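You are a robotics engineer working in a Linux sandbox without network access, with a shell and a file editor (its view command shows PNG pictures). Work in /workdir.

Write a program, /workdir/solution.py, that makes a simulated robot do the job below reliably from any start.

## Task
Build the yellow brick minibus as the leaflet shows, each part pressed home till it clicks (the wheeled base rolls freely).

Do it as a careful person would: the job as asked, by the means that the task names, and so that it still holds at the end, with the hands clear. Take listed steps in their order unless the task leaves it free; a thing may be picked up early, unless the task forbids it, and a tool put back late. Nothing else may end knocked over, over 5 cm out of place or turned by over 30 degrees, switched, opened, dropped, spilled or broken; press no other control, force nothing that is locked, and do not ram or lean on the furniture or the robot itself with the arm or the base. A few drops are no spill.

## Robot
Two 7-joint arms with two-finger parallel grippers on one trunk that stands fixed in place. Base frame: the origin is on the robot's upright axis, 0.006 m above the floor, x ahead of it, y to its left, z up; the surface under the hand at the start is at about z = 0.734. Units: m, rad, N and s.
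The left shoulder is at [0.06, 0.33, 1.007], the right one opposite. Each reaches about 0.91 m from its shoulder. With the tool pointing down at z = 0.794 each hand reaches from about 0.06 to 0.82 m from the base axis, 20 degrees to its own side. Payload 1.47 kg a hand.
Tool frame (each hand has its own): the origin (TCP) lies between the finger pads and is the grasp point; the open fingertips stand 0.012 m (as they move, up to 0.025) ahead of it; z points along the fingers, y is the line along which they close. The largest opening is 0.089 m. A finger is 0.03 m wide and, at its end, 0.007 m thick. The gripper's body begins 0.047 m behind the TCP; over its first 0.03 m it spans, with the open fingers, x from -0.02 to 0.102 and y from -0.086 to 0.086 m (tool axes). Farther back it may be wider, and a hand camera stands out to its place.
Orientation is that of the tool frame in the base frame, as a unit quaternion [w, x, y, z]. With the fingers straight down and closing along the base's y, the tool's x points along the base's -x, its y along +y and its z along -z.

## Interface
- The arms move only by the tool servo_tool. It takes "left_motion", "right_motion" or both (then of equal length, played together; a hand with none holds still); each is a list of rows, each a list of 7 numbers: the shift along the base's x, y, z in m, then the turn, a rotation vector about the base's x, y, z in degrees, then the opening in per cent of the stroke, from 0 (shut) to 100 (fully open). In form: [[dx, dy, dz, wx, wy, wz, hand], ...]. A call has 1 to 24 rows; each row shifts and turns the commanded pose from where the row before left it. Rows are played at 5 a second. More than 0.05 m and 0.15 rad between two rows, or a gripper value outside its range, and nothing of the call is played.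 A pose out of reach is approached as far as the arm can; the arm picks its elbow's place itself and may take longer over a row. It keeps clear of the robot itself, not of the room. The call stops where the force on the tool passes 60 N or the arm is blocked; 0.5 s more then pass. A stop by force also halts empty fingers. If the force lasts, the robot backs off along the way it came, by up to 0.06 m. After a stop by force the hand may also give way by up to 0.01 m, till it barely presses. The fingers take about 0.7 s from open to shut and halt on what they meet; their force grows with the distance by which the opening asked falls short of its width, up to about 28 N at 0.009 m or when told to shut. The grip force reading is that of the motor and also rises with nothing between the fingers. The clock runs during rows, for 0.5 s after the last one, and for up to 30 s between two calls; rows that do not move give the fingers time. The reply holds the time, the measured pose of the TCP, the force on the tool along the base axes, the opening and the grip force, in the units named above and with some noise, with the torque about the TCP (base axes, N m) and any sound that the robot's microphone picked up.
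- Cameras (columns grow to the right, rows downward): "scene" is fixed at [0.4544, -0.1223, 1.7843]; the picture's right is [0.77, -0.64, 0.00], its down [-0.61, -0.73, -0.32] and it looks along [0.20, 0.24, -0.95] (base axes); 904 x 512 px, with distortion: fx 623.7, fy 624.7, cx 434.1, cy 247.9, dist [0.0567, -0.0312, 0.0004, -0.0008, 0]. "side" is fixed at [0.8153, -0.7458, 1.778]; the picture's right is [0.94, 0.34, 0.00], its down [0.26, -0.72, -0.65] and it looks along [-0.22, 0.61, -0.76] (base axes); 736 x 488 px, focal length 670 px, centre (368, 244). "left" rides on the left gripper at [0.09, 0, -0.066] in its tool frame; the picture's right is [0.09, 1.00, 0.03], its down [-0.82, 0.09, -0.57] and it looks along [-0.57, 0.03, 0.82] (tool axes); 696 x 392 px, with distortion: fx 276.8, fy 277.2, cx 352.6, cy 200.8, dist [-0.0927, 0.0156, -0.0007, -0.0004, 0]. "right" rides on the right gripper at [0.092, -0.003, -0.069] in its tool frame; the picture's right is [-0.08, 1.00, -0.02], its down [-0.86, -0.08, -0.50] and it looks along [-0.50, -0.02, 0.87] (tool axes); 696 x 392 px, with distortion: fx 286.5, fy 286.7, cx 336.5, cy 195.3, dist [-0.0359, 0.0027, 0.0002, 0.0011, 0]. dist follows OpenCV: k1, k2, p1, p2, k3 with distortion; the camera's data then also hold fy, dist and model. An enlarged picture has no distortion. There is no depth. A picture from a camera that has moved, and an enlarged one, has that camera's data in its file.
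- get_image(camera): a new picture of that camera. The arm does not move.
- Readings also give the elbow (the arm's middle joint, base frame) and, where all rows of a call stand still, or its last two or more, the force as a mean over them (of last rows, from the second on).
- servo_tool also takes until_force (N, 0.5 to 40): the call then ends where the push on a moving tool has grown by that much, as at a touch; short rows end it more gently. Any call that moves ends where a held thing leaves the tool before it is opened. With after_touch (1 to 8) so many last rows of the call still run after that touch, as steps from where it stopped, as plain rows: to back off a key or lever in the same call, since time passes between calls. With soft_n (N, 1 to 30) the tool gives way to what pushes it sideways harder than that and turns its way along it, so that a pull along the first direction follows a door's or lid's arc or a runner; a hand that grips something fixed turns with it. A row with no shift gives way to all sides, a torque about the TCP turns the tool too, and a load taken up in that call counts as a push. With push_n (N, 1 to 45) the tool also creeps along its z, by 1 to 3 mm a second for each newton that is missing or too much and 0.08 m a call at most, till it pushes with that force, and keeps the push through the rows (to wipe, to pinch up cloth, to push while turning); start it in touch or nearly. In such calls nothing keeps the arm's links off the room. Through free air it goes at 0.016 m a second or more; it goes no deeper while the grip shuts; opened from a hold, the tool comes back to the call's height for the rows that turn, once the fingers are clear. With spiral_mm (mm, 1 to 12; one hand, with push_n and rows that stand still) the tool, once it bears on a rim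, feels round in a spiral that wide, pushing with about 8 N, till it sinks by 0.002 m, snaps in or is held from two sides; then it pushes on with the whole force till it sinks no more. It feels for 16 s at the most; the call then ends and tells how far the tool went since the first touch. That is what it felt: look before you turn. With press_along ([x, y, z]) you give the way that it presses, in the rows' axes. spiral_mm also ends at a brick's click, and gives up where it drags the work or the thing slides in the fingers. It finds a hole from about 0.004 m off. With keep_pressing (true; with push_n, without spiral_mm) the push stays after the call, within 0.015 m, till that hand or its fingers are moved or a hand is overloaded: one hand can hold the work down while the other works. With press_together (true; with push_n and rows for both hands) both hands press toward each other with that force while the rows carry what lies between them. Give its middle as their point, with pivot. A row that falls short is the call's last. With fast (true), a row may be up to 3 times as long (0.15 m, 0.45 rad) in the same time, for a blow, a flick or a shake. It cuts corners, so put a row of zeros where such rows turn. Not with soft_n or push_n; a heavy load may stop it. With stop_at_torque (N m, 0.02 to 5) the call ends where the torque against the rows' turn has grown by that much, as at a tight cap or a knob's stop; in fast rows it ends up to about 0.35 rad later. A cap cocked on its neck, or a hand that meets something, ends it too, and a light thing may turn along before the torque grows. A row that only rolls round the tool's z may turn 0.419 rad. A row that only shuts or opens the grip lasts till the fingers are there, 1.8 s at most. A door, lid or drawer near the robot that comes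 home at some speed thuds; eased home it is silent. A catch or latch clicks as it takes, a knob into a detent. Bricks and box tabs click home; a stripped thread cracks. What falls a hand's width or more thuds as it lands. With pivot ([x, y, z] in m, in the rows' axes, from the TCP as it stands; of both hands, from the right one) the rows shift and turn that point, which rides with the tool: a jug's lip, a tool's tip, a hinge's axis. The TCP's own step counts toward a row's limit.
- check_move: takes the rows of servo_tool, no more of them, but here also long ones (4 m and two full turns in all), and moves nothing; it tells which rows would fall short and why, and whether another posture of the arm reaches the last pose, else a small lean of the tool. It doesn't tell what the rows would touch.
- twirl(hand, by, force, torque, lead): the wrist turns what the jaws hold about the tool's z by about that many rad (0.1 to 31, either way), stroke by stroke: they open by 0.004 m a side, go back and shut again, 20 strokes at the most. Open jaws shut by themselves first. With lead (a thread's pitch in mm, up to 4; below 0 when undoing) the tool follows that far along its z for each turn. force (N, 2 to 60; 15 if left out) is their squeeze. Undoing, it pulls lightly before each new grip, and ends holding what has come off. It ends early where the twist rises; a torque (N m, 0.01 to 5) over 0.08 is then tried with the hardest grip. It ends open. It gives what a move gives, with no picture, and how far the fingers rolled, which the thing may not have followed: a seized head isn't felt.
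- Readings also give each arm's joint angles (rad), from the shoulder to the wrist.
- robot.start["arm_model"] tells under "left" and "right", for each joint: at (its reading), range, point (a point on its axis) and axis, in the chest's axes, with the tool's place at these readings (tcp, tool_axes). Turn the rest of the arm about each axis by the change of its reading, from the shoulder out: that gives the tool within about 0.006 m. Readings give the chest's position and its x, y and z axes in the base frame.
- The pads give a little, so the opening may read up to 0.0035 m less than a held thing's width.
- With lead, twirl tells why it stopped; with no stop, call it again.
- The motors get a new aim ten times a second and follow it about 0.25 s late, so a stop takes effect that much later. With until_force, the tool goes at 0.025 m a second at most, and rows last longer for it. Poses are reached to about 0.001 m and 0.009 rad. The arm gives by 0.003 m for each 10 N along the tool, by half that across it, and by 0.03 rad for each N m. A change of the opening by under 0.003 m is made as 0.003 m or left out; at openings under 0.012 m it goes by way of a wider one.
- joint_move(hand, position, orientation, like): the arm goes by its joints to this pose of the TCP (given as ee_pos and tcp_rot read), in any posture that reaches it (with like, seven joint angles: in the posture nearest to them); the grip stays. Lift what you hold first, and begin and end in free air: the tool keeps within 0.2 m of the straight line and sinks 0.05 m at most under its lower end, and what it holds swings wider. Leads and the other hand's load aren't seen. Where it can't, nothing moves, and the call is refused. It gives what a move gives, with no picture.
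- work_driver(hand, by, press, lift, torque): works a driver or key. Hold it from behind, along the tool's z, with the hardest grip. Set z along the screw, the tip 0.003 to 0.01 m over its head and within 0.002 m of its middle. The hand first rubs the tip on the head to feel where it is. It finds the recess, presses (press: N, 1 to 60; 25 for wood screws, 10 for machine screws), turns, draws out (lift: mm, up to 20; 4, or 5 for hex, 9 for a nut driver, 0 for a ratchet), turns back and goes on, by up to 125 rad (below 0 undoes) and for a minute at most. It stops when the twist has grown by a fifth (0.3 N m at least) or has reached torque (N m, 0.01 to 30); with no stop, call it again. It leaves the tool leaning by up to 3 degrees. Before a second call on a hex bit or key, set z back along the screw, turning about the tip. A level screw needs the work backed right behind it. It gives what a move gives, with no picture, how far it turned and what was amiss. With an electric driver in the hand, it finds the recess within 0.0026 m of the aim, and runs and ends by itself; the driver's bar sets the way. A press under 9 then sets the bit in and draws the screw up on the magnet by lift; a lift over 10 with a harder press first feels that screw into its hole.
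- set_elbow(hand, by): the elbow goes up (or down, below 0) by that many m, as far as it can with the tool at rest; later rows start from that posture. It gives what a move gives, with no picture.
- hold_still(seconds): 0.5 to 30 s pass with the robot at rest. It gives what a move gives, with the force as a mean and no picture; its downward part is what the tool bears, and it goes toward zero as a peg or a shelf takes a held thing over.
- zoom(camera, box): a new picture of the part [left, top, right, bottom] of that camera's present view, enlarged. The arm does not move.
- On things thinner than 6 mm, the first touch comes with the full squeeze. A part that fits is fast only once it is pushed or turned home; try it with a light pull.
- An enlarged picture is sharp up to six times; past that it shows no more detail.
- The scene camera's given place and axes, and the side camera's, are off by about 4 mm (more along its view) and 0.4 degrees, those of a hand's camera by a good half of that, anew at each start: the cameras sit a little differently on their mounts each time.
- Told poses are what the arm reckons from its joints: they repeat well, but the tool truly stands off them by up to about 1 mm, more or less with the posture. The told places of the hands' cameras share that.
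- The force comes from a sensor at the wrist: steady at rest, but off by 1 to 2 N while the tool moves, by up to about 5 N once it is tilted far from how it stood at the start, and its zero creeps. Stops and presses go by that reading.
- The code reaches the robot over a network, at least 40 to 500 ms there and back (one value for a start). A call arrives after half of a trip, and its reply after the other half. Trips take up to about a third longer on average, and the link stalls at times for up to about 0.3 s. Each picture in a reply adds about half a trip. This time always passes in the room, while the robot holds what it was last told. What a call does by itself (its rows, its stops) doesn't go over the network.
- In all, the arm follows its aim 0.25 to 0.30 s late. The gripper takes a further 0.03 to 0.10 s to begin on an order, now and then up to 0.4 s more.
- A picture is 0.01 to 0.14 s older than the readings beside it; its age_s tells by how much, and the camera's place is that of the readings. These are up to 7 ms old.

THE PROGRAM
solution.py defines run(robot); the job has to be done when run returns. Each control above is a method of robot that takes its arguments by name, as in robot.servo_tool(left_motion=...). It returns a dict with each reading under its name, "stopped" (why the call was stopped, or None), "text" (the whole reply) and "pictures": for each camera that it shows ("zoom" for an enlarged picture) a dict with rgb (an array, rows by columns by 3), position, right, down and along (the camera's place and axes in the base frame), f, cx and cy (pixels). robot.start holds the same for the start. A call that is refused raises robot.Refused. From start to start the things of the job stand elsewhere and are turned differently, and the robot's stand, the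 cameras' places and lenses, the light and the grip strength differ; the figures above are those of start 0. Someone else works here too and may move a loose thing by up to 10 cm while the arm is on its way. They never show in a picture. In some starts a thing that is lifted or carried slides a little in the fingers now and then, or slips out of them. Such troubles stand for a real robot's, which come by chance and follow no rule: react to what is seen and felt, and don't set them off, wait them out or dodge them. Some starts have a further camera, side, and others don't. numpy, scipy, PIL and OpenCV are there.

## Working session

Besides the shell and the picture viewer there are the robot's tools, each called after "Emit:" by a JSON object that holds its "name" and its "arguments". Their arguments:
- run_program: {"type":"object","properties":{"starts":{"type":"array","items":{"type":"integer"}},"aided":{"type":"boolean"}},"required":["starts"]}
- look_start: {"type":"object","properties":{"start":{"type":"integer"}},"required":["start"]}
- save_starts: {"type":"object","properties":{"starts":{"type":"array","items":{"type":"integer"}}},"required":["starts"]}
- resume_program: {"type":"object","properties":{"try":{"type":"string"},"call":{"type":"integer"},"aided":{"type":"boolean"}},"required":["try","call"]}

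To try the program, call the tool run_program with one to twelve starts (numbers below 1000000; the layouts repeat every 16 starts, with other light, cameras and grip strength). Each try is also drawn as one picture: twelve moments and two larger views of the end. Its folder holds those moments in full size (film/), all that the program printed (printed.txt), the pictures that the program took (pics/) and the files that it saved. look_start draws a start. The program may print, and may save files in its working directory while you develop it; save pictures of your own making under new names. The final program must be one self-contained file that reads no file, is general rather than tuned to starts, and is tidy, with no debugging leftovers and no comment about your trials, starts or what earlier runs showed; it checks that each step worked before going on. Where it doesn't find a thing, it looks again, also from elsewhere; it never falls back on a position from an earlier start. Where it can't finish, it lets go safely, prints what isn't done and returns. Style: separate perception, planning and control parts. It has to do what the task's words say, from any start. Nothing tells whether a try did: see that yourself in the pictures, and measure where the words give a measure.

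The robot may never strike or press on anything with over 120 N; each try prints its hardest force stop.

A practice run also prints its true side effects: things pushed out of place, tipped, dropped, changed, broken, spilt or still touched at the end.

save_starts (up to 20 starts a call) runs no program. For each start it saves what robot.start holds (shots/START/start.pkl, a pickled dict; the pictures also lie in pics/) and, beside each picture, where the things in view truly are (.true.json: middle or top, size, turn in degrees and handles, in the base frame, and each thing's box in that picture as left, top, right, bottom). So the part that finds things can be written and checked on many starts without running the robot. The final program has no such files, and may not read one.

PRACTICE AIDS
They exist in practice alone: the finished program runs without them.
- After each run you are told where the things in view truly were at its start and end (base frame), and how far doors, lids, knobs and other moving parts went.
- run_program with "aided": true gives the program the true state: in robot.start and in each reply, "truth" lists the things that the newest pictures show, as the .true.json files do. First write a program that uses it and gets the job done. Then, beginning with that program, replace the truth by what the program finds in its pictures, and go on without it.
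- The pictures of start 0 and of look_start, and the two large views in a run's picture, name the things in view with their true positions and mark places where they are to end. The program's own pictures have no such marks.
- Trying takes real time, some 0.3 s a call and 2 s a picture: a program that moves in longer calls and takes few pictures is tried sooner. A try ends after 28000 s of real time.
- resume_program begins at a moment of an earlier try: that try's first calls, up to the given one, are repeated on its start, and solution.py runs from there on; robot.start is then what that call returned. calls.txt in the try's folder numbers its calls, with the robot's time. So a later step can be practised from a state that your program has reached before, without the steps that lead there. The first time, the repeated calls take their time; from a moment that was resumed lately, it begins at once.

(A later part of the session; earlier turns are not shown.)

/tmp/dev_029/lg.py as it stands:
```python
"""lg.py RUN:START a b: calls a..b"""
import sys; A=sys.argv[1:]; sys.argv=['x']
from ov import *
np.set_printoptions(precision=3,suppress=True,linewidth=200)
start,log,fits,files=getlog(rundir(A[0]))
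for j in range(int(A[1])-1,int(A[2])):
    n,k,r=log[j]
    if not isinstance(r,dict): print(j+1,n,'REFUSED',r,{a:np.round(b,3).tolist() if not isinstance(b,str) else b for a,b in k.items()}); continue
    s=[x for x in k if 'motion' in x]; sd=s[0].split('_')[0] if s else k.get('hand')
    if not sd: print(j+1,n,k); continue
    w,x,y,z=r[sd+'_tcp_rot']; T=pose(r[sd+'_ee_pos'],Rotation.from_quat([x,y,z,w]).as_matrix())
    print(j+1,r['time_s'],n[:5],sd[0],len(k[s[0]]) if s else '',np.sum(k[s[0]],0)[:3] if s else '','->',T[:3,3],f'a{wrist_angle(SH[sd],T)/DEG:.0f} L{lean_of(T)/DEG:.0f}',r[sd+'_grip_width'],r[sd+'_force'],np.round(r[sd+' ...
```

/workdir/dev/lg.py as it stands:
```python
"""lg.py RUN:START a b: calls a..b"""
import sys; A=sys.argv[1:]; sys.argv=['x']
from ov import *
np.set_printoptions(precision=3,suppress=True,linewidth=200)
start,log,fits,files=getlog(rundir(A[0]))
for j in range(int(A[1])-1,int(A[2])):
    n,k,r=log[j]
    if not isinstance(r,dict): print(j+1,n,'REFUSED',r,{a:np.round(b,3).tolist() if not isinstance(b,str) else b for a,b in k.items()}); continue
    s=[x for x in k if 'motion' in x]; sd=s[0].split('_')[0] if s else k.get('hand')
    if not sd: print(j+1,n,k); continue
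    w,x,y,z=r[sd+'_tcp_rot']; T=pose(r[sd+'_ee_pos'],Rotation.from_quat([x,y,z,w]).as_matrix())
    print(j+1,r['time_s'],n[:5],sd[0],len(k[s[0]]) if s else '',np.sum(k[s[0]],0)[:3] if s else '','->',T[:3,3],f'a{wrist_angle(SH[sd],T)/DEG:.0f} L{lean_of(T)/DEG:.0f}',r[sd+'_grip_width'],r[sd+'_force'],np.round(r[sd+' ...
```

```bash
cd /workdir && grep -n "STEP 3" -A75 runs/028_start66/printed.txt | cut -c1-200
```

```text
95:170   294 STEP 3 bonnet
96-170   294   pick right cost 7.3 direct True w 64 open 82 at [ 783.1 -140.8  759.8] h-101.4 t0.0 grasp [ 0.   1.2 21.5] h90.0 t26.0
97-172   300   detect []
98-172   300   close 0.80 [-0.44 -1.99  0.82][-0.   0.  -0.1] up [0. 0. 1.]
99-172   300   pick right cost 7.3 direct True w 64 open 82 at [ 782.6 -142.8  760.6] h-101.4 t0.0 grasp [ 0.   1.2 21.5] h90.0 t26.0
100-176   309   took w 63.7 err [ 0.32 -0.05  0.1 ][-0.05  0.15 -0.02] F [-0.2 -0.1 -0.2]
101-179   315   sight q 0.63 0.61 off [ 2.03 -0.39 38.28][ 0.4 -0.5 -0.3] dheld [-1.23 -0.16 -0.13][-0.2  0.6  0.4] bus [447.3  58.3 773. ] h-89.2 t0.0 F [-1.7  0.2  1.6]
102-182   318   sight q 0.68 0.69 off [0.9  0.24 6.85][-0.5  0.1  0.4] dheld [ 0.89 -0.95  0.15][0.1 0.1 0.1] bus [447.7  58.2 772.9] h-89.3 t0.4 F [ 0.   0.2 -0. ]
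103-184   320   sight q 0.68 0.74 off [0.08 0.02 3.13][0.1 0.4 0.1] dheld [0.14 1.22 0.55][-0.2 -0.2 -0.2] bus [447.1  58.3 773. ] h-89.5 t0.3 F [0.2 0.  3.8]
104-184   320   PRESS 29.408569896575532
105-185   321      press [-1.2 -1.1 -4.  -0.2  0.2 -0. ] [ 0.  -0.1 -0.3 -0.3  0.1 -0.1] [-0.2  -0.1  10.3   0.04 -0.01 -0.06]
106-186   322      press [-1.3 -1.1 -4.   0.1  0.1  0. ] [-0.1  0.  -0.4 -0.1 -0.1 -0.1] [ 1.   -0.1  14.9   0.02  0.05  0.01]
107-187   323      press [-0.8 -1.1 -4.  -0.1  0.3  0.1] [-0.1  0.  -0.5  0.1 -0.1  0.1] [-1.5  -0.2  22.7   0.05  0.   -0.19]
108-188   324      press [-1.8 -1.2 -4.  -0.3  0.2 -0.2] [-0.4 -1.1 -4.7  0.3 -0.3 -0. ] [ 1.6   0.1  20.8   0.05 -0.22 -0.05]
109-189   325      press [-0.3 -0.3 -4.  -0.4  0.3 -0. ] [ 0.  -2.8 -9.7 -0.5  0.1 -0.1] [ 2.8  -0.5  19.2  -0.01  0.05  0.  ]
110-190   327      press [ 6.5  2.8 12.7  0.7 -1.1 -0.2] [ 0.5 -2.2 -9.  -0.5  0.1 -0.3] [ 0.3   0.2  -1.1  -0.09  0.04 -0.02]
111-191   327   sight q 0.68 0.71 off [ 0.12 -0.06  1.59][-2.1 -0.   0. ] dheld [ 1.63 -0.98  1.58][-1.8  0.6 -1.1] bus [447.6  56.1 773.7] h-89.2 t0.5 F [ 0.3  0.2 -1.1]
112-195   332   SEATED q 0.73 0.74 [0.25 0.06 2.09][-1.7  0.  -0.1] bus [447.5  56.  772.6] h-89.4 t0.2 bonnet
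113-198   341   PRESS 54
114-199   342      press [-1.3 -1.  -4.  -0.2  0.2 -0. ] [ 0.2 -0.7 -0.3  0.2 -0.2 -0.1] [ 0.8  -0.2   5.8   0.03  0.02 -0.01]
115-200   343      press [-1.1 -0.7 -4.  -0.3  0.4  0.1] [ 0.3  0.  -0.1 -0.1  0.3 -0. ] [ 0.   -0.2  11.6   0.01  0.07  0.  ]
116-201   344      press [-1.5 -1.2 -4.  -0.1 -0.   0. ] [ 0.2  0.2 -0.1 -0.   0.1 -0.1] [ 0.6  -0.4  17.    0.02  0.18  0.  ]
117-202   345      press [-1.1 -1.4 -4.  -0.1  0.2  0.1] [-0.5 -0.5 -1.3  0.1  0.  -0.1] [ 1.1   0.   21.2  -0.06  0.17  0.02]
118-203   346      press [-0.4 -0.8 -4.  -0.3  0.3  0.1] [-0.3  0.1 -1.3  0.1  0.3 -0.1] [-1.2   0.   27.7  -0.08  0.19 -0.03]
119-204   347      press [-1.5 -1.2 -4.  -0.3  0.   0.1] [-0.8  0.1 -2.3 -0.1 -0.1 -0.1] [-0.5   0.2  32.1  -0.1   0.16  0.  ]
120-205   348      press [-0.9 -1.1 -4.  -0.1  0.4  0.1] [-0.7  1.2 -2.2 -0.1 -0.   0.1] [-1.7   0.1  37.7  -0.09  0.13  0.02]
121-206   348      press [-1.5 -1.9 -4.  -0.1  0.2 -0.1] [-0.7 -0.4 -2.3 -0.1 -0.   0.1] [-1.6   0.   42.8  -0.1   0.15 -0.01]
122-207   349      press [-1.4 -0.8 -4.  -0.1  0.2 -0.1] [-0.6  0.8 -2.5  0.2 -0.1  0.2] [-1.7   0.1  48.5  -0.12  0.23 -0.05]
123-208   351      press [-1.3 -1.4 -3.3 -0.4  0.3 -0.2] [-0.6  0.1 -2.5 -0.   0.1 -0. ] [-2.3  -0.2  52.9  -0.09  0.12 -0.06]
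124-209   353      press [11.5 11.7 36.8  2.  -2.1 -0. ] [-0.9  0.3 -2.2 -0.1  0.1 -0. ] [-0.4  -0.1   2.8   0.02  0.04  0.01]
125-212   356   SEATED q 0.72 0.76 [0.01 0.34 0.59][-0.  -1.  -0.1] bus [447.3  55.3 773. ] h-89.4 t0.4 bonnet
126-215   361   PRESS 54
127-216   362      press [-1.1 -1.2 -4.  -0.1  0.2  0. ] [ 0.1  0.  -0.1 -0.3  0.1 -0. ] [-0.4  -0.4   6.1   0.07  0.09  0.02]
128-217   363      press [-1.5 -1.3 -4.   0.1  0.1  0. ] [ 0.1 -0.4 -0.1  0.1  0.1  0.1] [ 0.   -0.6  11.4   0.08  0.12  0.01]
129-218   364      press [-1.3 -1.1 -4.  -0.2  0.2 -0.1] [ 0.  -0.3 -0.1  0.3  0.   0.1] [ 0.   -0.4  16.5   0.05  0.13  0.01]
130-219   365      press [-1.3 -1.1 -4.  -0.4  0.3 -0.1] [ 0.   0.4 -0.1  0.2 -0.1 -0.2] [ 1.4   0.1  21.8  -0.02  0.14  0.06]
131-220   366      press [-0.7 -1.4 -4.  -0.3  0.4  0.2] [ 0.2 -0.3 -0.2  0.1  0.2  0. ] [-1.   -0.4  28.2   0.05  0.08  0.  ]
132-221   367      press [-1.8 -1.1 -4.  -0.2  0.1 -0. ] [ 0.1 -0.1 -0.2  0.2  0.1  0. ] [ 0.5  -0.4  33.7   0.06  0.21  0.01]
133-222   368      press [-1.1 -1.2 -4.  -0.3  0.2  0. ] [ 0.1  0.3 -0.2 -0.2  0.1 -0. ] [-0.8  -0.5  40.1   0.08  0.23  0.  ]
134-223   369      press [-1.7 -1.5 -4.   0.1  0.2  0. ] [ 0.1  0.4 -0.3  0.1  0.   0. ] [-0.7  -0.3  45.5   0.05  0.22 -0.03]
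135-224   370      press [-1.6 -1.5 -4.  -0.2  0.3 -0. ] [ 0.1  0.1 -0.3  0.6  0.   0. ] [ 1.1  -0.3  50.2   0.04  0.2   0.  ]
136-225   371      press [-0.3 -0.8 -2.3 -0.5  0.2 -0. ] [ 0.  -0.2 -0.4 -0.   0.2  0. ] [-0.3  -0.2  53.9   0.05  0.18 -0.03]
137-226   372      press [12.4 12.  37.9  2.  -2.  -0. ] [ 0.1 -0.5 -0.2 -0.2  0.2 -0. ] [ 0.4  -0.3   2.3   0.05  0.03  0.01]
138-229   375   SEATED q 0.72 0.76 [-0.04  0.35  0.54][-0.  -0.9 -0.1] bus [447.4  54.9 773. ] h-89.4 t0.4 bonnet
139-The bonnet is on.
140-233   383   SEATED q 0.85 0.76 [0.08 0.13 0.54][-0.1 -0.9 -0.1] bus [447.1  54.4 772.4] h-89.9 t0.4 bonnet
141-236   390   PRESS 54
142-237   391      press [-1.3  0.8 -4.   0.2  0.2  0. ] [-0.1 -0.1 -0.1 -0.2 -0.3 -0. ] [-0.4  -0.1   6.5  -0.01  0.04  0.01]
143-238   392      press [-1.4  1.1 -4.   0.3  0.4  0. ] [ 0.1  0.  -0.2 -0.2  0.1  0.1] [ 0.   -0.3  12.3   0.02  0.11  0.01]
144-239   393      press [-1.4  0.9 -4.   0.3  0.2 -0.1] [ 0.3 -1.  -0.2 -0.1  0.2  0.1] [-1.   -0.3  19.   -0.01  0.06  0.02]
145-240   394      press [-1.9  1.6 -4.   0.2  0.  -0.1] [ 0.1 -0.1 -0.3 -0.2 -0.   0.1] [-0.2  -0.2  25.   -0.01  0.11 -0.01]
146-241   395      press [-1.5  1.  -4.   0.3  0.3 -0.1] [ 0.  -0.4 -0.3  0.1 -0.3 -0.5] [ 1.3  -0.5  30.5   0.01  0.12  0.01]
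147-242   396      press [-0.8  1.1 -4.   0.1  0.5  0.3] [ 0.3 -1.  -0.3 -0.1  0.2 -0.2] [-0.7  -0.3  36.8  -0.04  0.11 -0.14]
148-243   397      press [-1.8  1.6 -4.   0.2  0.1  0.1] [ 0.2 -0.2 -0.4  0.  -0.1  0. ] [ 0.3  -0.1  42.7  -0.07  0.17 -0.12]
149-244   398      press [-1.3  1.2 -4.   0.1  0.4 -0.1] [ 0.3 -0.7 -0.5 -0.1 -0.  -0. ] [-0.9  -0.3  49.5  -0.05  0.18  0.06]
150-245   398      press [-1.5  1.1 -2.7  0.2  0.2  0. ] [ 0.4  0.2 -0.5 -0.   0.2 -0. ] [ 0.   -0.1  52.7  -0.04  0.1   0.05]
151-246   400      press [ 13.2 -10.3  34.2  -1.9  -2.1  -0.1] [ 0.   0.8 -0.3 -0.2  0.1 -0. ] [-0.8  -0.1   0.9   0.01  0.   -0.01]
152-249   404   SEATED q 0.71 0.75 [0.04 0.05 0.24][-0.  -0.  -0.1] bus [447.1  54.4 772.3] h-89.8 t0.4 white floor brick
153-252   410   PRESS 54
154-253   411      press [-1.4  1.  -4.   0.2  0.2 -0. ] [ 0.1  0.4  0.  -0.   0.2 -0.1] [ 0.   -0.1   6.    0.06 -0.03 -0.01]
155-254   412      press [-1.4  0.7 -4.   0.2  0.   0.1] [-0.1  0.   0.   0.  -0.1  0. ] [ 0.2  -0.1  11.6   0.04  0.02  0.  ]
156-255   413      press [-1.2  1.  -4.   0.2  0.3 -0. ] [-0.1 -0.2 -0.1 -0.1 -0.1 -0.1] [-0.8  -0.2  19.1   0.05  0.07 -0.02]
157-256   414      press [-1.6  1.1 -4.   0.3  0.3  0.1] [ 0.1 -0.9 -0.2  0.  -0.  -0.1] [-0.9   0.   24.7  -0.02  0.07 -0.01]
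158-257   415      press [-1.8  1.6 -4.   0.1  0.2  0.1] [ 0.1  0.4 -0.2 -0.1 -0.1 -0.1] [-0.8   0.1  31.2   0.04  0.1   0.  ]
159-258   416      press [-1.7  0.8 -4.   0.2  0.3  0.1] [ 0.  -0.4 -0.4  0.  -0.2  0.1] [-0.2  -0.1  37.1   0.03  0.14 -0.1 ]
160-259   417      press [-1.4  1.3 -4.   0.2  0.4 -0.1] [ 0.1 -0.1 -0.5  0.1  0.   0.1] [-0.4   0.2  43.4   0.    0.05  0.01]
161-260   418      press [-1.6  1.2 -4.   0.1  0.2 -0.1] [ 0.1 -0.5 -0.5  0.1 -0.1  0. ] [-0.6  -0.1  50.2   0.04  0.19  0.04]
162-261   419      press [-1.1  0.9 -2.3  0.   0.3  0. ] [ 0.1 -0.4 -0.5  0.1  0.   0. ] [-0.5   0.2  53.1   0.03  0.07  0.02]
163-262   420      press [13.4 -9.9 33.8 -1.3 -2.3 -0.1] [ 0.3  0.1 -0.1  0.2  0.1  0. ] [-0.5   0.1   0.5   0.    0.   -0.01]
164-265   424   SEATED q 0.73 0.76 [0.18 0.12 0.26][ 0.3  0.  -0.1] bus [447.4  54.4 772.3] h-89.9 t0.4 left floor brick
165-268   430   PRESS 54
166-269   431      press [-1.2  1.  -4.   0.1  0.2 -0. ] [-0.1 -0.4 -0.1 -0.1 -0.2 -0.7] [-2.3   0.4   7.7  -0.09  0.05  0.  ]
167-270   432      press [-2.3  1.3 -4.   0.1  0.4  0.5] [-0.1 -0.2 -0.1 -0.1 -0.1 -0.1] [-0.5   0.2  13.1  -0.08  0.04 -0.07]
168-271   433      press [-1.6  1.1 -4.   0.2  0.3  0. ] [-0.1  0.1 -0.1 -0.2 -0.2 -0.1] [-1.4   0.1  20.2  -0.07  0.09 -0.04]
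169-272   434      press [-2.   0.8 -4.   0.2  0.4  0.1] [-0.1  0.2 -0.2 -0.1 -0.2 -0.1] [-0.6   0.1  25.7  -0.05  0.05  0.01]
170-273   435      press [-1.6  0.8 -4.   0.2  0.4  0.1] [ 0.  -0.2 -0.3  0.  -0.2  0.1] [ 1.2   0.1  31.   -0.12  0.02  0.  ]
```

```bash
cd /workdir && grep -n "STEP 9" -A70 runs/031_start85/printed.txt | cut -c1-200 | head -90
```

```text
185:312   472 STEP 9 white roof brick
186-312   472   pick right cost 5.4 direct True w 64 open 70 at [687.1 -35.4 763. ] h120.0 t0.0 grasp [ 0.   3.3 26.9] h-90.0 t14.0
187-317   481   detect ['white bri 0.52']
188-318   481   detect ['white bri 0.59']
189-318   481   detect []
190-318   481   close 0.59 [ 0.75 -0.18  2.59][  0.   -0.  179.9] up [-0. -0.  1.]
191-318   481   pick right cost 4.5 direct True w 64 open 74 at [687.9 -35.6 765.6] h-60.1 t0.0 grasp [-0.  -5.8 26.9] h90.0 t14.0
192-322   498   took w 63.6 err [0.69 0.   0.07][ 0.18  0.07 -0.08] F [0.4 0.3 0.2]
193-325   502   sight q 0.60 0.68 off [ 3.27 -0.13 36.2 ][-0.3  0.4 -0.2] dheld [-0.1  -0.09  2.2 ][-0.1  0.2 -0.5] bus [415.4  88.1 776.6] h-90.2 t0.4 F [ 0.2  0.4 -0.3]
194-328   506   sight q 0.58 0.78 off [0.48 0.32 7.83][ 0.2 -0.2 -0.2] dheld [-0.92  0.04 -0.45][ 0.3 -0.2  0.3] bus [415.3  87.7 776.7] h-90.3 t0.3 F [-0.1 -0.4 -0.3]
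195-330   507   sight q 0.60 0.75 off [0.81 0.34 4.16][-0.2  0.4 -0.3] dheld [ 0.18 -0.26 -0.06][ 0.  -0.1  0. ] bus [415.2  89.3 776.7] h-90.3 t0.3 F [-0.3  0.4  5. ]
196-333   510   sight q 0.58 0.78 off [-0.02 -1.16  7.22][-0.3 -0.2 -0.1] dheld [ 0.15  0.17 -0.18][ 0.   0.1 -0.1] bus [415.4  90.  776.8] h-90.4 t0.3 F [-0.2  0.3  0.2]
197-335   512   sight q 0.61 0.79 off [0.15 0.39 3.39][ 0.3 -0.1 -0. ] dheld [-0.19  0.15  0.06][ 0.  -0.   0.1] bus [415.2  89.9 776.7] h-90.4 t0.2 F [-0.7 -0.2  3.3]
198-335   512   PRESS 28.0
199-336   513      press [-1.4 -1.4 -4.  -0.2  0.2  0. ] [ 0.3 -0.7 -0.6  0.   0.   0. ] [0.3  0.1  7.9  0.02 0.04 0.  ]
200-337   514      press [-1.2 -0.8 -4.  -0.2  0.2  0. ] [-0.1 -1.4 -2.7  0.1 -0.1 -0.1] [ 0.5   0.   10.7   0.04  0.02  0.02]
201-338   515      press [-0.8 -0.3 -4.  -0.2  0.2  0.1] [ 0.1 -0.6 -3.5 -0.2  0.5  0.1] [ 0.7   0.   15.7  -0.02  0.2  -0.09]
202-339   516      press [-0.8 -0.9 -4.  -0.1 -0.  -0.1] [ 0.  -0.5 -3.7 -0.2 -0.   0.1] [ 0.1   0.   21.4  -0.12  0.15  0.05]
203-340   517      press [-1.  -0.9 -4.  -0.2  0.3 -0. ] [-0.1 -1.  -5.5  0.1 -0.4  0.1] [ 0.9   0.   24.1  -0.04 -0.03  0.07]
204-341   518      press [-0.2 -0.1 -2.3 -0.3  0.4 -0. ] [-0.1 -0.5 -7.4 -0.1  0.2  0.1] [ 1.5   0.   23.9  -0.05 -0.04  0.08]
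205-342   519      press [ 5.9  4.4 17.   1.1 -1.3  0.3] [ 0.6 -0.9 -7.6 -0.2  0.4 -0. ] [-1.5  -0.3   0.9  -0.07  0.11 -0.04]
206-343   519   sight q 0.60 0.77 off [0.1  0.21 0.8 ][-0.   2.8  0.2] dheld [-1.4   0.24  2.22][ 0.5  2.9 -0.1] bus [415.4  89.5 776.9] h-90.4 t0.1 F [-1.5 -0.3  0.9]
207-347   524   SEATED q 0.70 0.76 [0.37 0.32 0.28][0.2 2.3 0.2] bus [415.7  90.2 777.6] h-90.4 t0.6 white roof brick
208-350   529   PRESS 34
209-351   530      press [-1.1 -1.3 -4.  -0.2  0.2  0. ] [ 0.  -0.3  0.  -0.3  0.  -0.1] [1.8  0.1  5.6  0.03 0.01 0.  ]
210-352   531      press [-0.3 -1.  -4.   0.1  0.2  0.1] [ 0.  -0.2 -0.9 -0.2  0.2 -0.1] [ 0.1   0.2  10.3  -0.04  0.02  0.02]
211-353   532    ! ['heard: pop, click'] None
212-353   532      press [-1.  -1.1 -4.  -0.1  0.1  0.1] [-0.1  0.2 -1.1  0.1 -0.1 -0.1] [ 0.5   0.1  15.1  -0.1   0.04  0.02]
213-354   532      press [-0.8 -1.4 -4.  -0.3  0.2  0.1] [-0.1 -0.5 -1.2 -0.2 -0.2  0.3] [ 1.3  -0.   20.8  -0.15  0.02 -0.03]
214-355   533      press [-0.4 -1.  -4.  -0.2  0.3 -0.2] [ 0.   0.3 -1.2 -0.1  0.1  0. ] [ 0.4   0.3  26.6  -0.19 -0.01 -0.04]
215-356   534      press [-0.9 -1.4 -4.  -0.3  0.1 -0. ] [-0.1 -0.1 -1.2 -0.  -0.2 -0. ] [-0.3  -0.2  32.3  -0.2   0.06 -0.01]
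216-357   535      press [-0.5 -0.5 -1.5 -0.2  0.2 -0. ] [-0.3 -0.5 -1.1 -0.2 -0.2 -0. ] [ 1.   -0.1  33.6  -0.14  0.05  0.01]
217-358   536      press [ 4.7  7.2 24.4  0.9 -1.5  0.1] [-0.7 -0.4 -0.9 -0.4 -0.1 -0. ] [ 0.   -0.2   0.9   0.02  0.01  0.01]
218-361   539   SEATED q 0.69 0.80 [ 0.46  0.04 -0.25][-0.5 -0.4 -0.1] bus [415.3  88.3 776.9] h-90.4 t0.3 white roof brick
219-364   545   PRESS 34
220-365   546      press [-1.1 -1.4 -4.  -0.2  0.1 -0. ] [-0.2 -2.  -0.3  0.2 -0.2 -0.1] [ 1.2  -0.3   5.5   0.09  0.   -0.02]
221-366   546      press [-0.4 -0.  -4.  -0.3  0.3  0. ] [-0.3 -0.4 -0.4  0.2 -0.3 -0.1] [ 1.   -0.2  11.3   0.1   0.05 -0.03]
222-367   547      press [-0.4 -1.1 -4.  -0.2  0.4  0. ] [-0.2  0.5 -0.5  0.2  0.1 -0.1] [-0.2   0.   17.3   0.07  0.1  -0.04]
223-368   548      press [-1.  -1.7 -4.  -0.3  0.2  0. ] [-0.2 -0.1 -0.5  0.2 -0.  -0.1] [ 0.8  -0.4  21.8   0.16  0.04  0.  ]
224-369   549      press [-0.6 -1.4 -4.  -0.2  0.2  0.1] [ 0.  -1.  -0.4  0.2 -0.2 -0.1] [ 1.   -0.4  27.4   0.14  0.06 -0.02]
225-370   550      press [-0.6 -0.8 -4.  -0.3  0.4  0. ] [ 0.1  0.7 -0.3  0.2  0.4 -0.1] [-0.4  -0.5  33.8   0.16  0.08 -0.05]
226-371   551      press [ 4.2  7.1 23.7  1.7 -1.2 -0.3] [-0.3  0.  -0.1  0.2  0.3 -0.1] [ 0.6  -0.6   0.5   0.07  0.02  0.  ]
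227-374   554   SEATED q 0.69 0.82 [ 0.47  0.12 -0.27][-0.2 -0.4  0.1] bus [415.5  89.1 776.8] h-90.4 t0.3 white roof brick
228-The white roof brick is on.
229-378   562   SEATED q 0.68 0.72 [-0.04  0.16  0.02][ 0.1  0.2 -0. ] bus [416.2  87.7 777. ] h-90.5 t0.2 white roof brick
230-381   570   PRESS 34
231-382   570      press [-1.4  0.9 -4.   0.1  0.2 -0. ] [-0.1 -0.1 -0.1 -0.1 -0.2 -0. ] [-0.2  -0.1   7.4   0.02  0.11  0.01]
232-383   571      press [-1.4  0.9 -4.   0.2  0.4  0. ] [ 0.   0.3 -0.1  0.1 -0.1  0. ] [-0.7   0.   14.    0.01  0.1   0.03]
233-384   572      press [-1.7  0.7 -4.   0.1  0.3  0. ] [ 0.1  0.2 -0.1  0.   0.  -0.1] [ 0.6  -0.1  20.   -0.01  0.07  0.  ]
234-385   573      press [-1.2  0.7 -4.   0.1  0.3  0.1] [ 0.  -0.1 -0.2 -0.1 -0.1 -0.1] [-0.4   0.   27.    0.    0.11 -0.02]
235-386   574      press [-1.6  1.  -4.   0.2  0.3  0.1] [ 0.1 -0.7  0.  -0.2  0.1  0.2] [-1.6   0.   33.9  -0.02  0.01 -0.04]
236-387   575      press [ 7.4 -4.9 20.  -1.  -1.5  0.1] [-0.2 -0.5  0.1 -0.3  0.1  0.2] [ 0.1   0.    0.5  -0.03  0.04  0.01]
237-390   578   SEATED q 0.73 0.72 [-0.06  0.01 -0.07][ 0.3 -0.1  0. ] bus [416.   87.5 777. ] h-90.5 t0.2 rear roof brick
238-398   595   braced 0.7124127979767628 [0.31 1.65 0.49][-0.1   0.04  0.07] [0.6 0.1 7.9]
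239-400   598   PRESS 34
240-401   599      press [-1.6  0.8 -4.   0.1  0.2 -0. ] [-0.2 -0.2 -0.1 -0.1 -0.4  0.2] [ 1.1   0.    6.3   0.01 -0.09  0.  ]
241-402   600      press [-0.9  0.9 -4.   0.2  0.5 -0.1] [-0.2  0.3 -0.1 -0.  -0.5 -0. ] [-1.7  -0.1  14.3  -0.06 -0.04  0.  ]
242-403   600      press [-2.1  0.5 -4.   0.1  0.5  0. ] [ 0.  -0.1 -0.2  0.2 -0.2  0. ] [-1.9  -0.2  22.   -0.16 -0.05  0.05]
243-404   601      press [-2.3  0.8 -4.  -0.1  0.3  0. ] [ 0.  -0.3 -0.3 -0.4 -0.2 -0. ] [ 2.    0.1  26.4  -0.11 -0.17  0.01]
244-405   602      press [-0.7  1.  -4.   0.3  0.3  0. ] [ 0.  -0.2 -0.3 -0.3 -0.2 -0. ] [-1.1  -0.2  34.5  -0.2  -0.11  0.01]
245-406   603      press [ 7.5 -4.2 19.7 -0.9 -1.9  0.1] [-1.4 -0.3 -0.2 -0.2 -0.3  0.5] [ 0.4  -0.1   0.8   0.01 -0.01  0.  ]
246-413   616   SEATED q 0.75 0.72 [-0.04  0.01 -0.05][ 0.3 -0.   0. ] bus [416.   86.8 776.6] h-90.5 t0.2 windscreen
247-417   623   PRESS 34
248-418   624      press [-1.4  1.1 -4.   0.1  0.2  0. ] [-0.2  0.8 -0.1 -0.1 -0.2  0. ] [-0.4   0.    6.4   0.02  0.06  0.  ]
249-419   625      press [-1.4  0.4 -4.   0.2  0.4 -0. ] [ 0.  -0.2  0.   0.   0.   0. ] [-0.8   0.2  13.5   0.    0.12  0.01]
250-420   626      press [-1.7  1.2 -4.   0.1  0.3  0. ] [ 0.   0.2  0.   0.2 -0.   0. ] [ 1.2  -0.1  19.2   0.    0.08 -0.04]
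251-421   627      press [-0.8  0.8 -4.  -0.   0.3 -0. ] [ 0.1 -0.7  0.  -0.1  0.1  0.1] [-1.9  -0.1  26.8   0.05  0.12  0.02]
252-422   628      press [-2.2  1.5 -4.   0.3  0.2 -0.1] [ 0.   0.5 -0.2  0.2 -0.1  0.1] [ 0.1   0.1  32.7  -0.01  0.1  -0.04]
253-423   629      press [ 7.5 -4.5 19.8 -0.5 -1.4  0.2] [-0.1  1.  -0.1  0.2 -0.   0.1] [-0.2   0.2   0.4  -0.02 -0.01  0.  ]
254-426   632   SEATED q 0.80 0.72 [-0.04  0.01  0.03][ 0.2  0.2 -0. ] bus [416.1  88.2 776.8] h-90.5 t0.2 bonnet
255-429   637    ! ['heard: pop'] None
```

```bash
cd /workdir && cat runs/0[23]*/printed.txt | grep -o "heard: [^']*" | sort | uniq -c | sort -rn; for r in 21 22 23 24 25 26 27 28 29 30 31; do python3 dev/sm.py $r 2>/dev/null | python3 -c "
import sys,re
for l in sys.stdin:
    p=l.split('|')
    o=[p[0][:12]]
    for s in p[1:]:
        if re.match(r'S[0-3]@',s):
            s=re.sub(r'\{[^}]*\}','',s)
            o.append(s[:2]+' '+' '.join(re.findall(r'P\d+|C=\d+',s))[:40])
    print(' | '.join(o))
"; done
```

```text
    655 heard: click
     29 heard: thud
     22 heard: pop
      4 heard: pop, click
      3 heard: click, click
      1 heard: thud, thud, thud, thud
      1 heard: pop, pop
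      1 heard: click, pop
      1 heard: click, click, click
021_start21: | S0 P31 P50 C=30 | S1 P28 P50 C=36 | S2 P27 P50 C=28 | S3 P28 P50 C=33
021_start25: | S0 P31 P50 C=25 | S1 P26 P50 C=25 | S2 P27 P50 C=17 | S3 P29 P50 C=45
021_start26: | S0 P31 P50 C=31 | S1 P28 P50 C=31 | S2 P27 P50 | S3 P30 P50 C=33
021_start28: | S0 P31 C=11 | S1 P28 C=14 | S2 P28 C=11 | S3 P27 C=15
022_start32:
022_start33:
022_start34: | S0 P31 P54 C=32 | S1 P28 P54 C=35 | S2 P28 P54 C=30 | S3 P30 P54
022_start35: | S0  | S0 P31 C=24 | S1 P28 P54 | S2 P31 P54 C=20 | S3 P27 C=1
022_start39: | S0 P31 C=24 | S1 P27 P54 C=31 | S2 P28 C=24 | S3 P28 C=21
022_start43: | S0 P31 C=28 | S1 P28 P54 C=37 | S2 P27 P28 P28 P54 C=24 | S3 P27 P54 C=32
022_start45:
022_start46: | S0 P31 C=25 | S1 P27 C=23 | S2 P27 C=27 | S3  | S3  | S3  | S3 P28 C=24
022_start47:
023_start32: | S0 P28 C=25 | S1 P31 C=28 | S2 P31 C=19 | S3 P31 C=27
023_start33: | S0 P31 P54 C=34 | S1 P31 P54 C=32 | S2 P31 C=28 | S3 P31 P54 C=34
023_start45: | S0 P31 C=27 | S1 P31 C=27 | S2 P31 C=24 | S3 P31 C=22
023_start46: | S0  | S0  | S0 P54 C=24 | S1 P31 C=27 | S2 P31 C=27 | S3  | S3  | S3  | S3  | S3  | S3  | S3 
023_start47: | S0 P31 C=19 | S1 P31 C=18 | S2 P31 C=20 | S3 P31 C=18
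024_start34: | S0 P30 P54 C=32 | S1 P30 P54 C=34 | S2 P30 C=1 | S3 P30 P54 C=34
024_start39: | S0 P31 C=24 | S1  | S1 P30 P54 C=34 | S2 P30 | S2  | S2  | S2  | S2  | S2  | S2 
024_start46: | S0 P31 C=21 | S1 P30 C=23 | S2  | S2  | S2  | S2 P30 C=25 | S3 P30 C=28
024_start49: | S0 P31 C=27 | S1 P30 C=22 | S2 P30 C=23 | S3 P30 C=21 | S3  | S3  | S3 
024_start50: | S0  | S0 P31 C=18 | S1 P30 C=21 | S2 P30 C=11 | S3  | S3  | S3 P31 C=20
024_start52: | S0 P31 C=20 | S1 P31 C=19 | S2  | S2 P30 C=20 | S3  | S3  | S3 P30 C=17
025_start46:
026_start21:
026_start34: | S0 P30 P54 C=33 | S1 P30 P54 C=34 | S2 P30 C=24 | S3 P30 P54 C=1
026_start39: | S0 P31 C=26 | S1 P30 C=20 | S2 P30 C=21 | S3 P30 C=20
026_start46: | S0 P31 C=22 | S1 P30 C=25 | S2 P30 C=23 | S3 P30 C=26
026_start49: | S0 P31 C=21 | S1 P30 C=18
026_start52:
027_start53: | S0 P31 C=22 P54 C=21 | S1 P30 P54 C=26 | S2 P30 C=26 | S3 P30 C=24
027_start54: | S0  | S0 P31 P54 | S1 P30 P54 C=32 | S2 P31 C=25 | S3 P30 P54 C=32
027_start55: | S0 P31 P54 C=36 | S1 P30 P54 C=28 | S2 P31 P54 C=30 | S3 P30 P54 C=54
027_start56: | S0 P31 C=16 | S1 P31 C=14 | S2 P30 C=17 | S3 P30 C=16
027_start57: | S0 P31 C=15 | S1 P30 C=15 | S2 P30 C=20 | S3 P30 C=14
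027_start58: | S0 P31 C=16 | S1 P30 C=16 | S2 P30 C=16 | S3 P30 C=16
027_start59: | S0 P31 C=23 | S1 P30 P30 C=21 | S2 P31 C=16 | S3 P30 C=20
027_start60: | S0 P31 P54 C=33 | S1 P31 P54 C=34 | S2 P31 C=27 | S3 P30 P54 C=36
028_start61: | S0 P31 C=15 | S1 P30 C=19 | S2 P30 C=19 | S3 P31 C=28
028_start62: | S0  | S0 P31 C=25 | S1 P30 C=23 | S2 P30 C=26 | S3 P30 C=29
028_start63: | S0 P31 C=18 | S1 P30 C=16 | S2 P30 C=25 | S3 P31 C=33
028_start64: | S0 P31 C=30 | S1 P30 C=21 | S2  | S2 P30 C=20 | S3 P31 C=16
028_start65: | S0 P31 C=17 | S1 P30 C=10 | S2 P30 C=16 | S3 P30 C=13
028_start66: | S0 P31 P54 C=44 | S1 P30 P54 C=29 | S2 P30 C=25 | S3 P29 P54 P54 P54 P54 P54 P54
029_start67: | S0  | S0 P30 C=16 | S1  | S1 P30 C=16 | S2 P29 C=17 | S3  | S3 P30 C=17
029_start68: | S0 P31 C=19 | S1 P30 C=14 | S2 P30 C=16 | S3 P31 C=20
029_start69: | S0 P31 C=19 | S1 P30 C=20 | S2 P30 C=13 | S3 P30 C=16
029_start70: | S0  | S0 P31 P54 C=33 | S1  | S1 P30 C=26 | S2 P31 P54 C=25 | S3 P30 C=26
029_start71: | S0  | S0 P31 P54 C=30 | S1  | S1 P30 C=25 | S2 P31 C=24 | S3 P30 C=24
029_start72: | S0 P31 C=24 | S1  | S1  | S1 P30 P54 C=26 | S2  | S2 P30 C=24 | S3 P28 P54 C=23
030_start73: | S0 P31 P54 C=34 | S1 P30 P54 C=24 | S2  | S2 P30 C=27 | S3  | S3 P30 C=0
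030_start74: | S0 P31 C=16 | S1 P30 C=15 | S2 P30 C=19 | S3 P30 C=17
030_start75: | S0  | S0 P31 C=22 | S1  | S1 P30 C=17 | S2 P30 C=16 | S3 P30 C=15
030_start76: | S0 P31 C=9 | S1 P30 C=11 | S2 P30 C=8 | S3 P30 C=17
030_start77: | S0  | S0 P31 P54 | S1 P30 C=28 | S2  | S2 P30 C=25 | S3 P30 C=25
030_start78: | S0  | S0 P31 C=19 | S1 P30 C=21 | S2  | S2 P31 C=26 | S3 P30 C=19
031_start79: | S0 P31 C=22 | S1 P30 C=21 | S2 P30 C=16 | S3 P31 C=22
031_start80: | S0 P31 C=25 | S1 P31 C=26 | S2 P30 C=27 | S3 P30 C=25
031_start81: | S0 P31 C=27 | S1 P30 C=25 | S2  | S2 P30 C=22 | S3 P30 C=25
031_start82: | S0 P30 C=24 | S1 P30 C=26 | S2 P30 C=22 | S3 P30 C=24
031_start83: | S0 P31 C=18 | S1 P30 C=16 | S2 P30 C=17 | S3 P30 C=16
031_start84: | S0 P31 C=17 | S1 P30 C=15 | S2 P31 C=15 | S3 P30 C=14
031_start85: | S0 P31 C=20 | S1 P30 C=22 | S2 P31 C=17 | S3 P30 C=26
031_start86: | S0 P31 C=30 | S1 P30 C=21 | S2 P31 C=21 | S3 P30 C=22
031_start87: | S0 P31 C=13 | S1 P30 C=13 | S2 P30 C=16 | S3 P30 C=16 | S3 
031_start88: | S0 P31 C=16 | S1 P31 C=19 | S2 P30 C=16 | S3 P31 C=16
```

```bash
cd /workdir && for r in 21 22 23 24 25 26 27 28 29 30 31; do python3 dev/sm.py $r 2>/dev/null | python3 -c "
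import sys,re
for l in sys.stdin:
    p=l.split('|')
    for s in p[1:]:
        if 'pop' in s or 'click, click' in s:
            s=re.sub(r'\{\d+ \d+ ([^}]{0,36})[^}]*\}',r'{\1}',s)
            s=re.sub(r'( g-?[\d.]+(\(q[^)]*\))?){3,}',' ggg',s)
            print(p[0][:12],s[:260])
"; done
```

```text
024_start34: S9@498 l2.0/w64.. <pop@514> <@514 stopped in row 6 (left hand): the force on the tool changed by as much as w>. P28 <click, click@518>=14 g-0.3 
024_start46: S9@367 l5.1/w64.. <pop@382> <@382 stopped in row 6 (left hand): the force on the tool changed by as much as w>............... {SETBACK the white brick does not fin} ggg {CHECKED 7 clicks 7 missing ['small w} 
024_start52: S11@642 r0.9/w32.. <pop@657> <@657 stopped in row 6 (right hand): the force on the tool changed by as much as >. P28 C=8 C=12 ggg {CHECKED 12 clicks 12 missing []} {The minibus is built.} {real 1775 cpu 223}

027_start53: S0@57 r0.8/w32... P31 C=22 <pop@77>. g0.5 P54 C=21 g0.3 
027_start57: S4@159 r2.6/w64... P28 C=12 <pop@185> g-0.3 C <@191 stopped in row 8 (right hand): the force on the tool changed by as much as > P34=6 g-0.4 
027_start57: S9@336 r6.1/w64... P28 <pop, click@355>=11 <pop, click@356>=9. g-0.3 P34 C=5 g-0.3 
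027_start59: S9@348 r6.6/w64.. <pop@362>. P28 C=7 C=9 g0.2 
028_start63: S5@191 r0.9/w32... P14... P14 C=4 <pop@218> g-0.1 C <@224 stopped in row 9 (right hand): the force on the tool changed by as much as > P24=0 g-0.3 
028_start65: S9@323 l3.6/w64... P28... P28 <pop@351> <click, pop@353>=12 <pop@354>. g-0.3 P34 <click, click, click@364>=11 g-0.6 
029_start67: S6@359 r27.3*/w39 <pop@370> r11.8*/w32 r0.9/w32... P14 C=5 <pop@414> g-0.0 C <@420 stopped in row 10 (right hand): the force on the tool changed by as much as> P24=0 g-0.2 P24 g-0.3 g-0.1 P24 g-0.2 P24 C=22 
029_start69: S9@490 l10.6*/w32 r10.3*/w32 l0.7/w64... P28 <pop@545> <pop@547>... C.. P28 <click, click@558>=4 g-0.1 
029_start72: S9@884 l11.5*/w64 l0.7/w64... P28 <pop@931> <click, click@933>=22 g0.1 
030_start74: S5@237 r1.8/w32... P14... P14 C=4 <pop@263> g-0.4 C <@269 stopped in row 9 (right hand): the force on the tool changed by as much as > P24=0 g-0.7 
031_start83: S6@210 r2.0/w32... P14 C=4 <pop, click@229> g-0.4 
031_start83: S8@255 l2.2/w64... P28 C=10 g-0.3 <pop@283> g-0.8 P34 C=5 
031_start85: S9@312 r4.5/w64..... P28. g0.3 P34 <pop, click@353>=15 g-0.2 P34 g-0.3 g0.0 P34 g-0.1 P34 g-0.1 P34 g0.0 <pop@429> {SETBACK the fingers missed the yello} ggg {CHECKED 10 clicks 8 missing []} g0.1 P34 g0.3 P34 g0.3 P34 C=19 g0.1 {SWING left [415.9 58.7 960. ] h
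031_start87: S5@216 l1.1/w32..... P14 C=3 <pop@239> g-0.5 P24 g-0.6 P24 g-0.6 g-0.7 P24 g-0.3 C <@288 stopped in row 9 (left hand): the force on the tool changed by as much as w> P34=0 
031_start87: S10@399 l1.3/w64... P28 C=9 <pop@420> g0.0 C <@425 stopped in row 10 (left hand): the force on the tool changed by as much as > P34=0 g0.3 
```

```bash
cd /workdir && ls runs/031_start85 | head; ls runs/031_start85/pics | tail -5; ls runs/031_start85/film | tail -8; python3 dev/lg.py 31:85 342 354
```

```text
calls.txt
film
film.png
log.pkl
pics
printed.txt
solution.py
761_zoom.png
762_zoom.json
762_zoom.png
764_scene.json
764_scene.png
04_195s.png
05_269s.png
06_375s.png
07_519s.png
08_712s.png
09_836s.png
10_978s.png
11_1065s.png
342 519.0 servo r 3 [0.006 0.004 0.017] -> [0.416 0.1   0.874] a39 L14 0.0636 [-1.6, 0.5, 0.4]   
343 zoom {'camera': 'right', 'box': [278, 159, 485, 307]}
344 520.8 servo r 1 [0. 0. 0.] -> [0.415 0.1   0.874] a39 L14 0.0677 [0.0, 0.8, -0.5]   
345 522.4 servo r 5 [0.    0.    0.055] -> [0.415 0.1   0.929] a39 L14 0.0677 [0.1, 0.6, -0.7]   
346 523.5 servo r 1 [0. 0. 0.] -> [0.415 0.1   0.929] a39 L14 0.0884 [0.1, 0.5, -0.7]   
347 zoom {'camera': 'right', 'box': [316, 120, 444, 271]}
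348 525.3 servo r 1 [0. 0. 0.] -> [0.415 0.1   0.929] a39 L14 0.0 [0.0, 0.4, -0.7]   
349 526.5 servo r 2 [ 0.     0.005 -0.028] -> [0.416 0.105 0.9  ] a39 L1 0.0 [0.0, 0.3, -0.1]   
350 529.0 servo r 10 [-0.001  0.    -0.016] -> [0.415 0.105 0.888] a39 L1 0.0 [0.0, 0.3, 0.6]   stopped in row 9 (right hand): the force on the tool changed by as much as was asked; the commanded pose now lies on the row's line, as far along as the tool got
351 529.8 servo r 1 [-0.001 -0.001 -0.004] -> [0.415 0.105 0.888] a39 L0 0.0 [1.8, 0.4, 5.5]   
352 530.6 servo r 1 [-0.    -0.001 -0.004] -> [0.415 0.105 0.887] a39 L1 0.0 [0.1, 0.5, 10.2]   
353 531.5 servo r 1 [-0.001 -0.001 -0.004] -> [0.415 0.105 0.887] a39 L1 0.0 [0.5, 0.4, 15.0]  pop, click 
354 532.4 servo r 1 [-0.001 -0.001 -0.004] -> [0.415 0.105 0.887] a39 L1 0.0 [1.3, 0.3, 20.7]   
```

```bash
cd /workdir && ls runs/031_start85/pics | grep png | awk -F_ '$1>=340 && $1<=430' | tr '\n' ' '; cat dev/mont.py; cd dev && python3 ov.py 31:85 347 361 374 378 -r
```

```text
346_zoom.png 354_zoom.png 355_zoom.png 356_zoom.png 364_zoom.png 367_zoom.png 369_zoom.png 372_zoom.png 374_zoom.png 383_zoom.png 387_zoom.png 401_zoom.png 415_zoom.png 419_zoom.png import sys,glob,os,numpy as np,cv2
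from PIL import Image
def mont(files,out='/workdir/pics/m.png',cols=2,w=696,h=392):
    ims=[]
    for f in files:
        a=np.array(Image.open(f).convert('RGB')) if isinstance(f,str) else f.copy()
        s=min(w/a.shape[1],h/a.shape[0]); a=cv2.resize(a,(int(a.shape[1]*s),int(a.shape[0]*s)),interpolation=cv2.INTER_AREA)
        c=np.zeros((h,w,3),'uint8'); c[:a.shape[0],:a.shape[1]]=a
        if isinstance(f,str): cv2.putText(c,os.path.basename(f)[:-4],(5,15),0,0.5,(255,0,255),1)
        ims.append(c)
    while len(ims)%cols: ims.append(np.zeros((h,w,3),'uint8'))
    Image.fromarray(np.vstack([np.hstack(ims[i:i+cols]) for i in range(0,len(ims),cols)])).save(out)
if __name__=='__main__':
    d=glob.glob(f'/workdir/runs/{int(sys.argv[1]):03d}_*')[0]
    fs=[]
    for n in sys.argv[2:]:
        fs+=sorted(glob.glob(f'{d}/pics/{int(n):03d}_*.png')) if n.isdigit() else sorted(glob.glob(f'{d}/{n}'))
    if len(fs)>6: mont(fs,cols=3,w=500,h=282)
    else: mont(fs)
```

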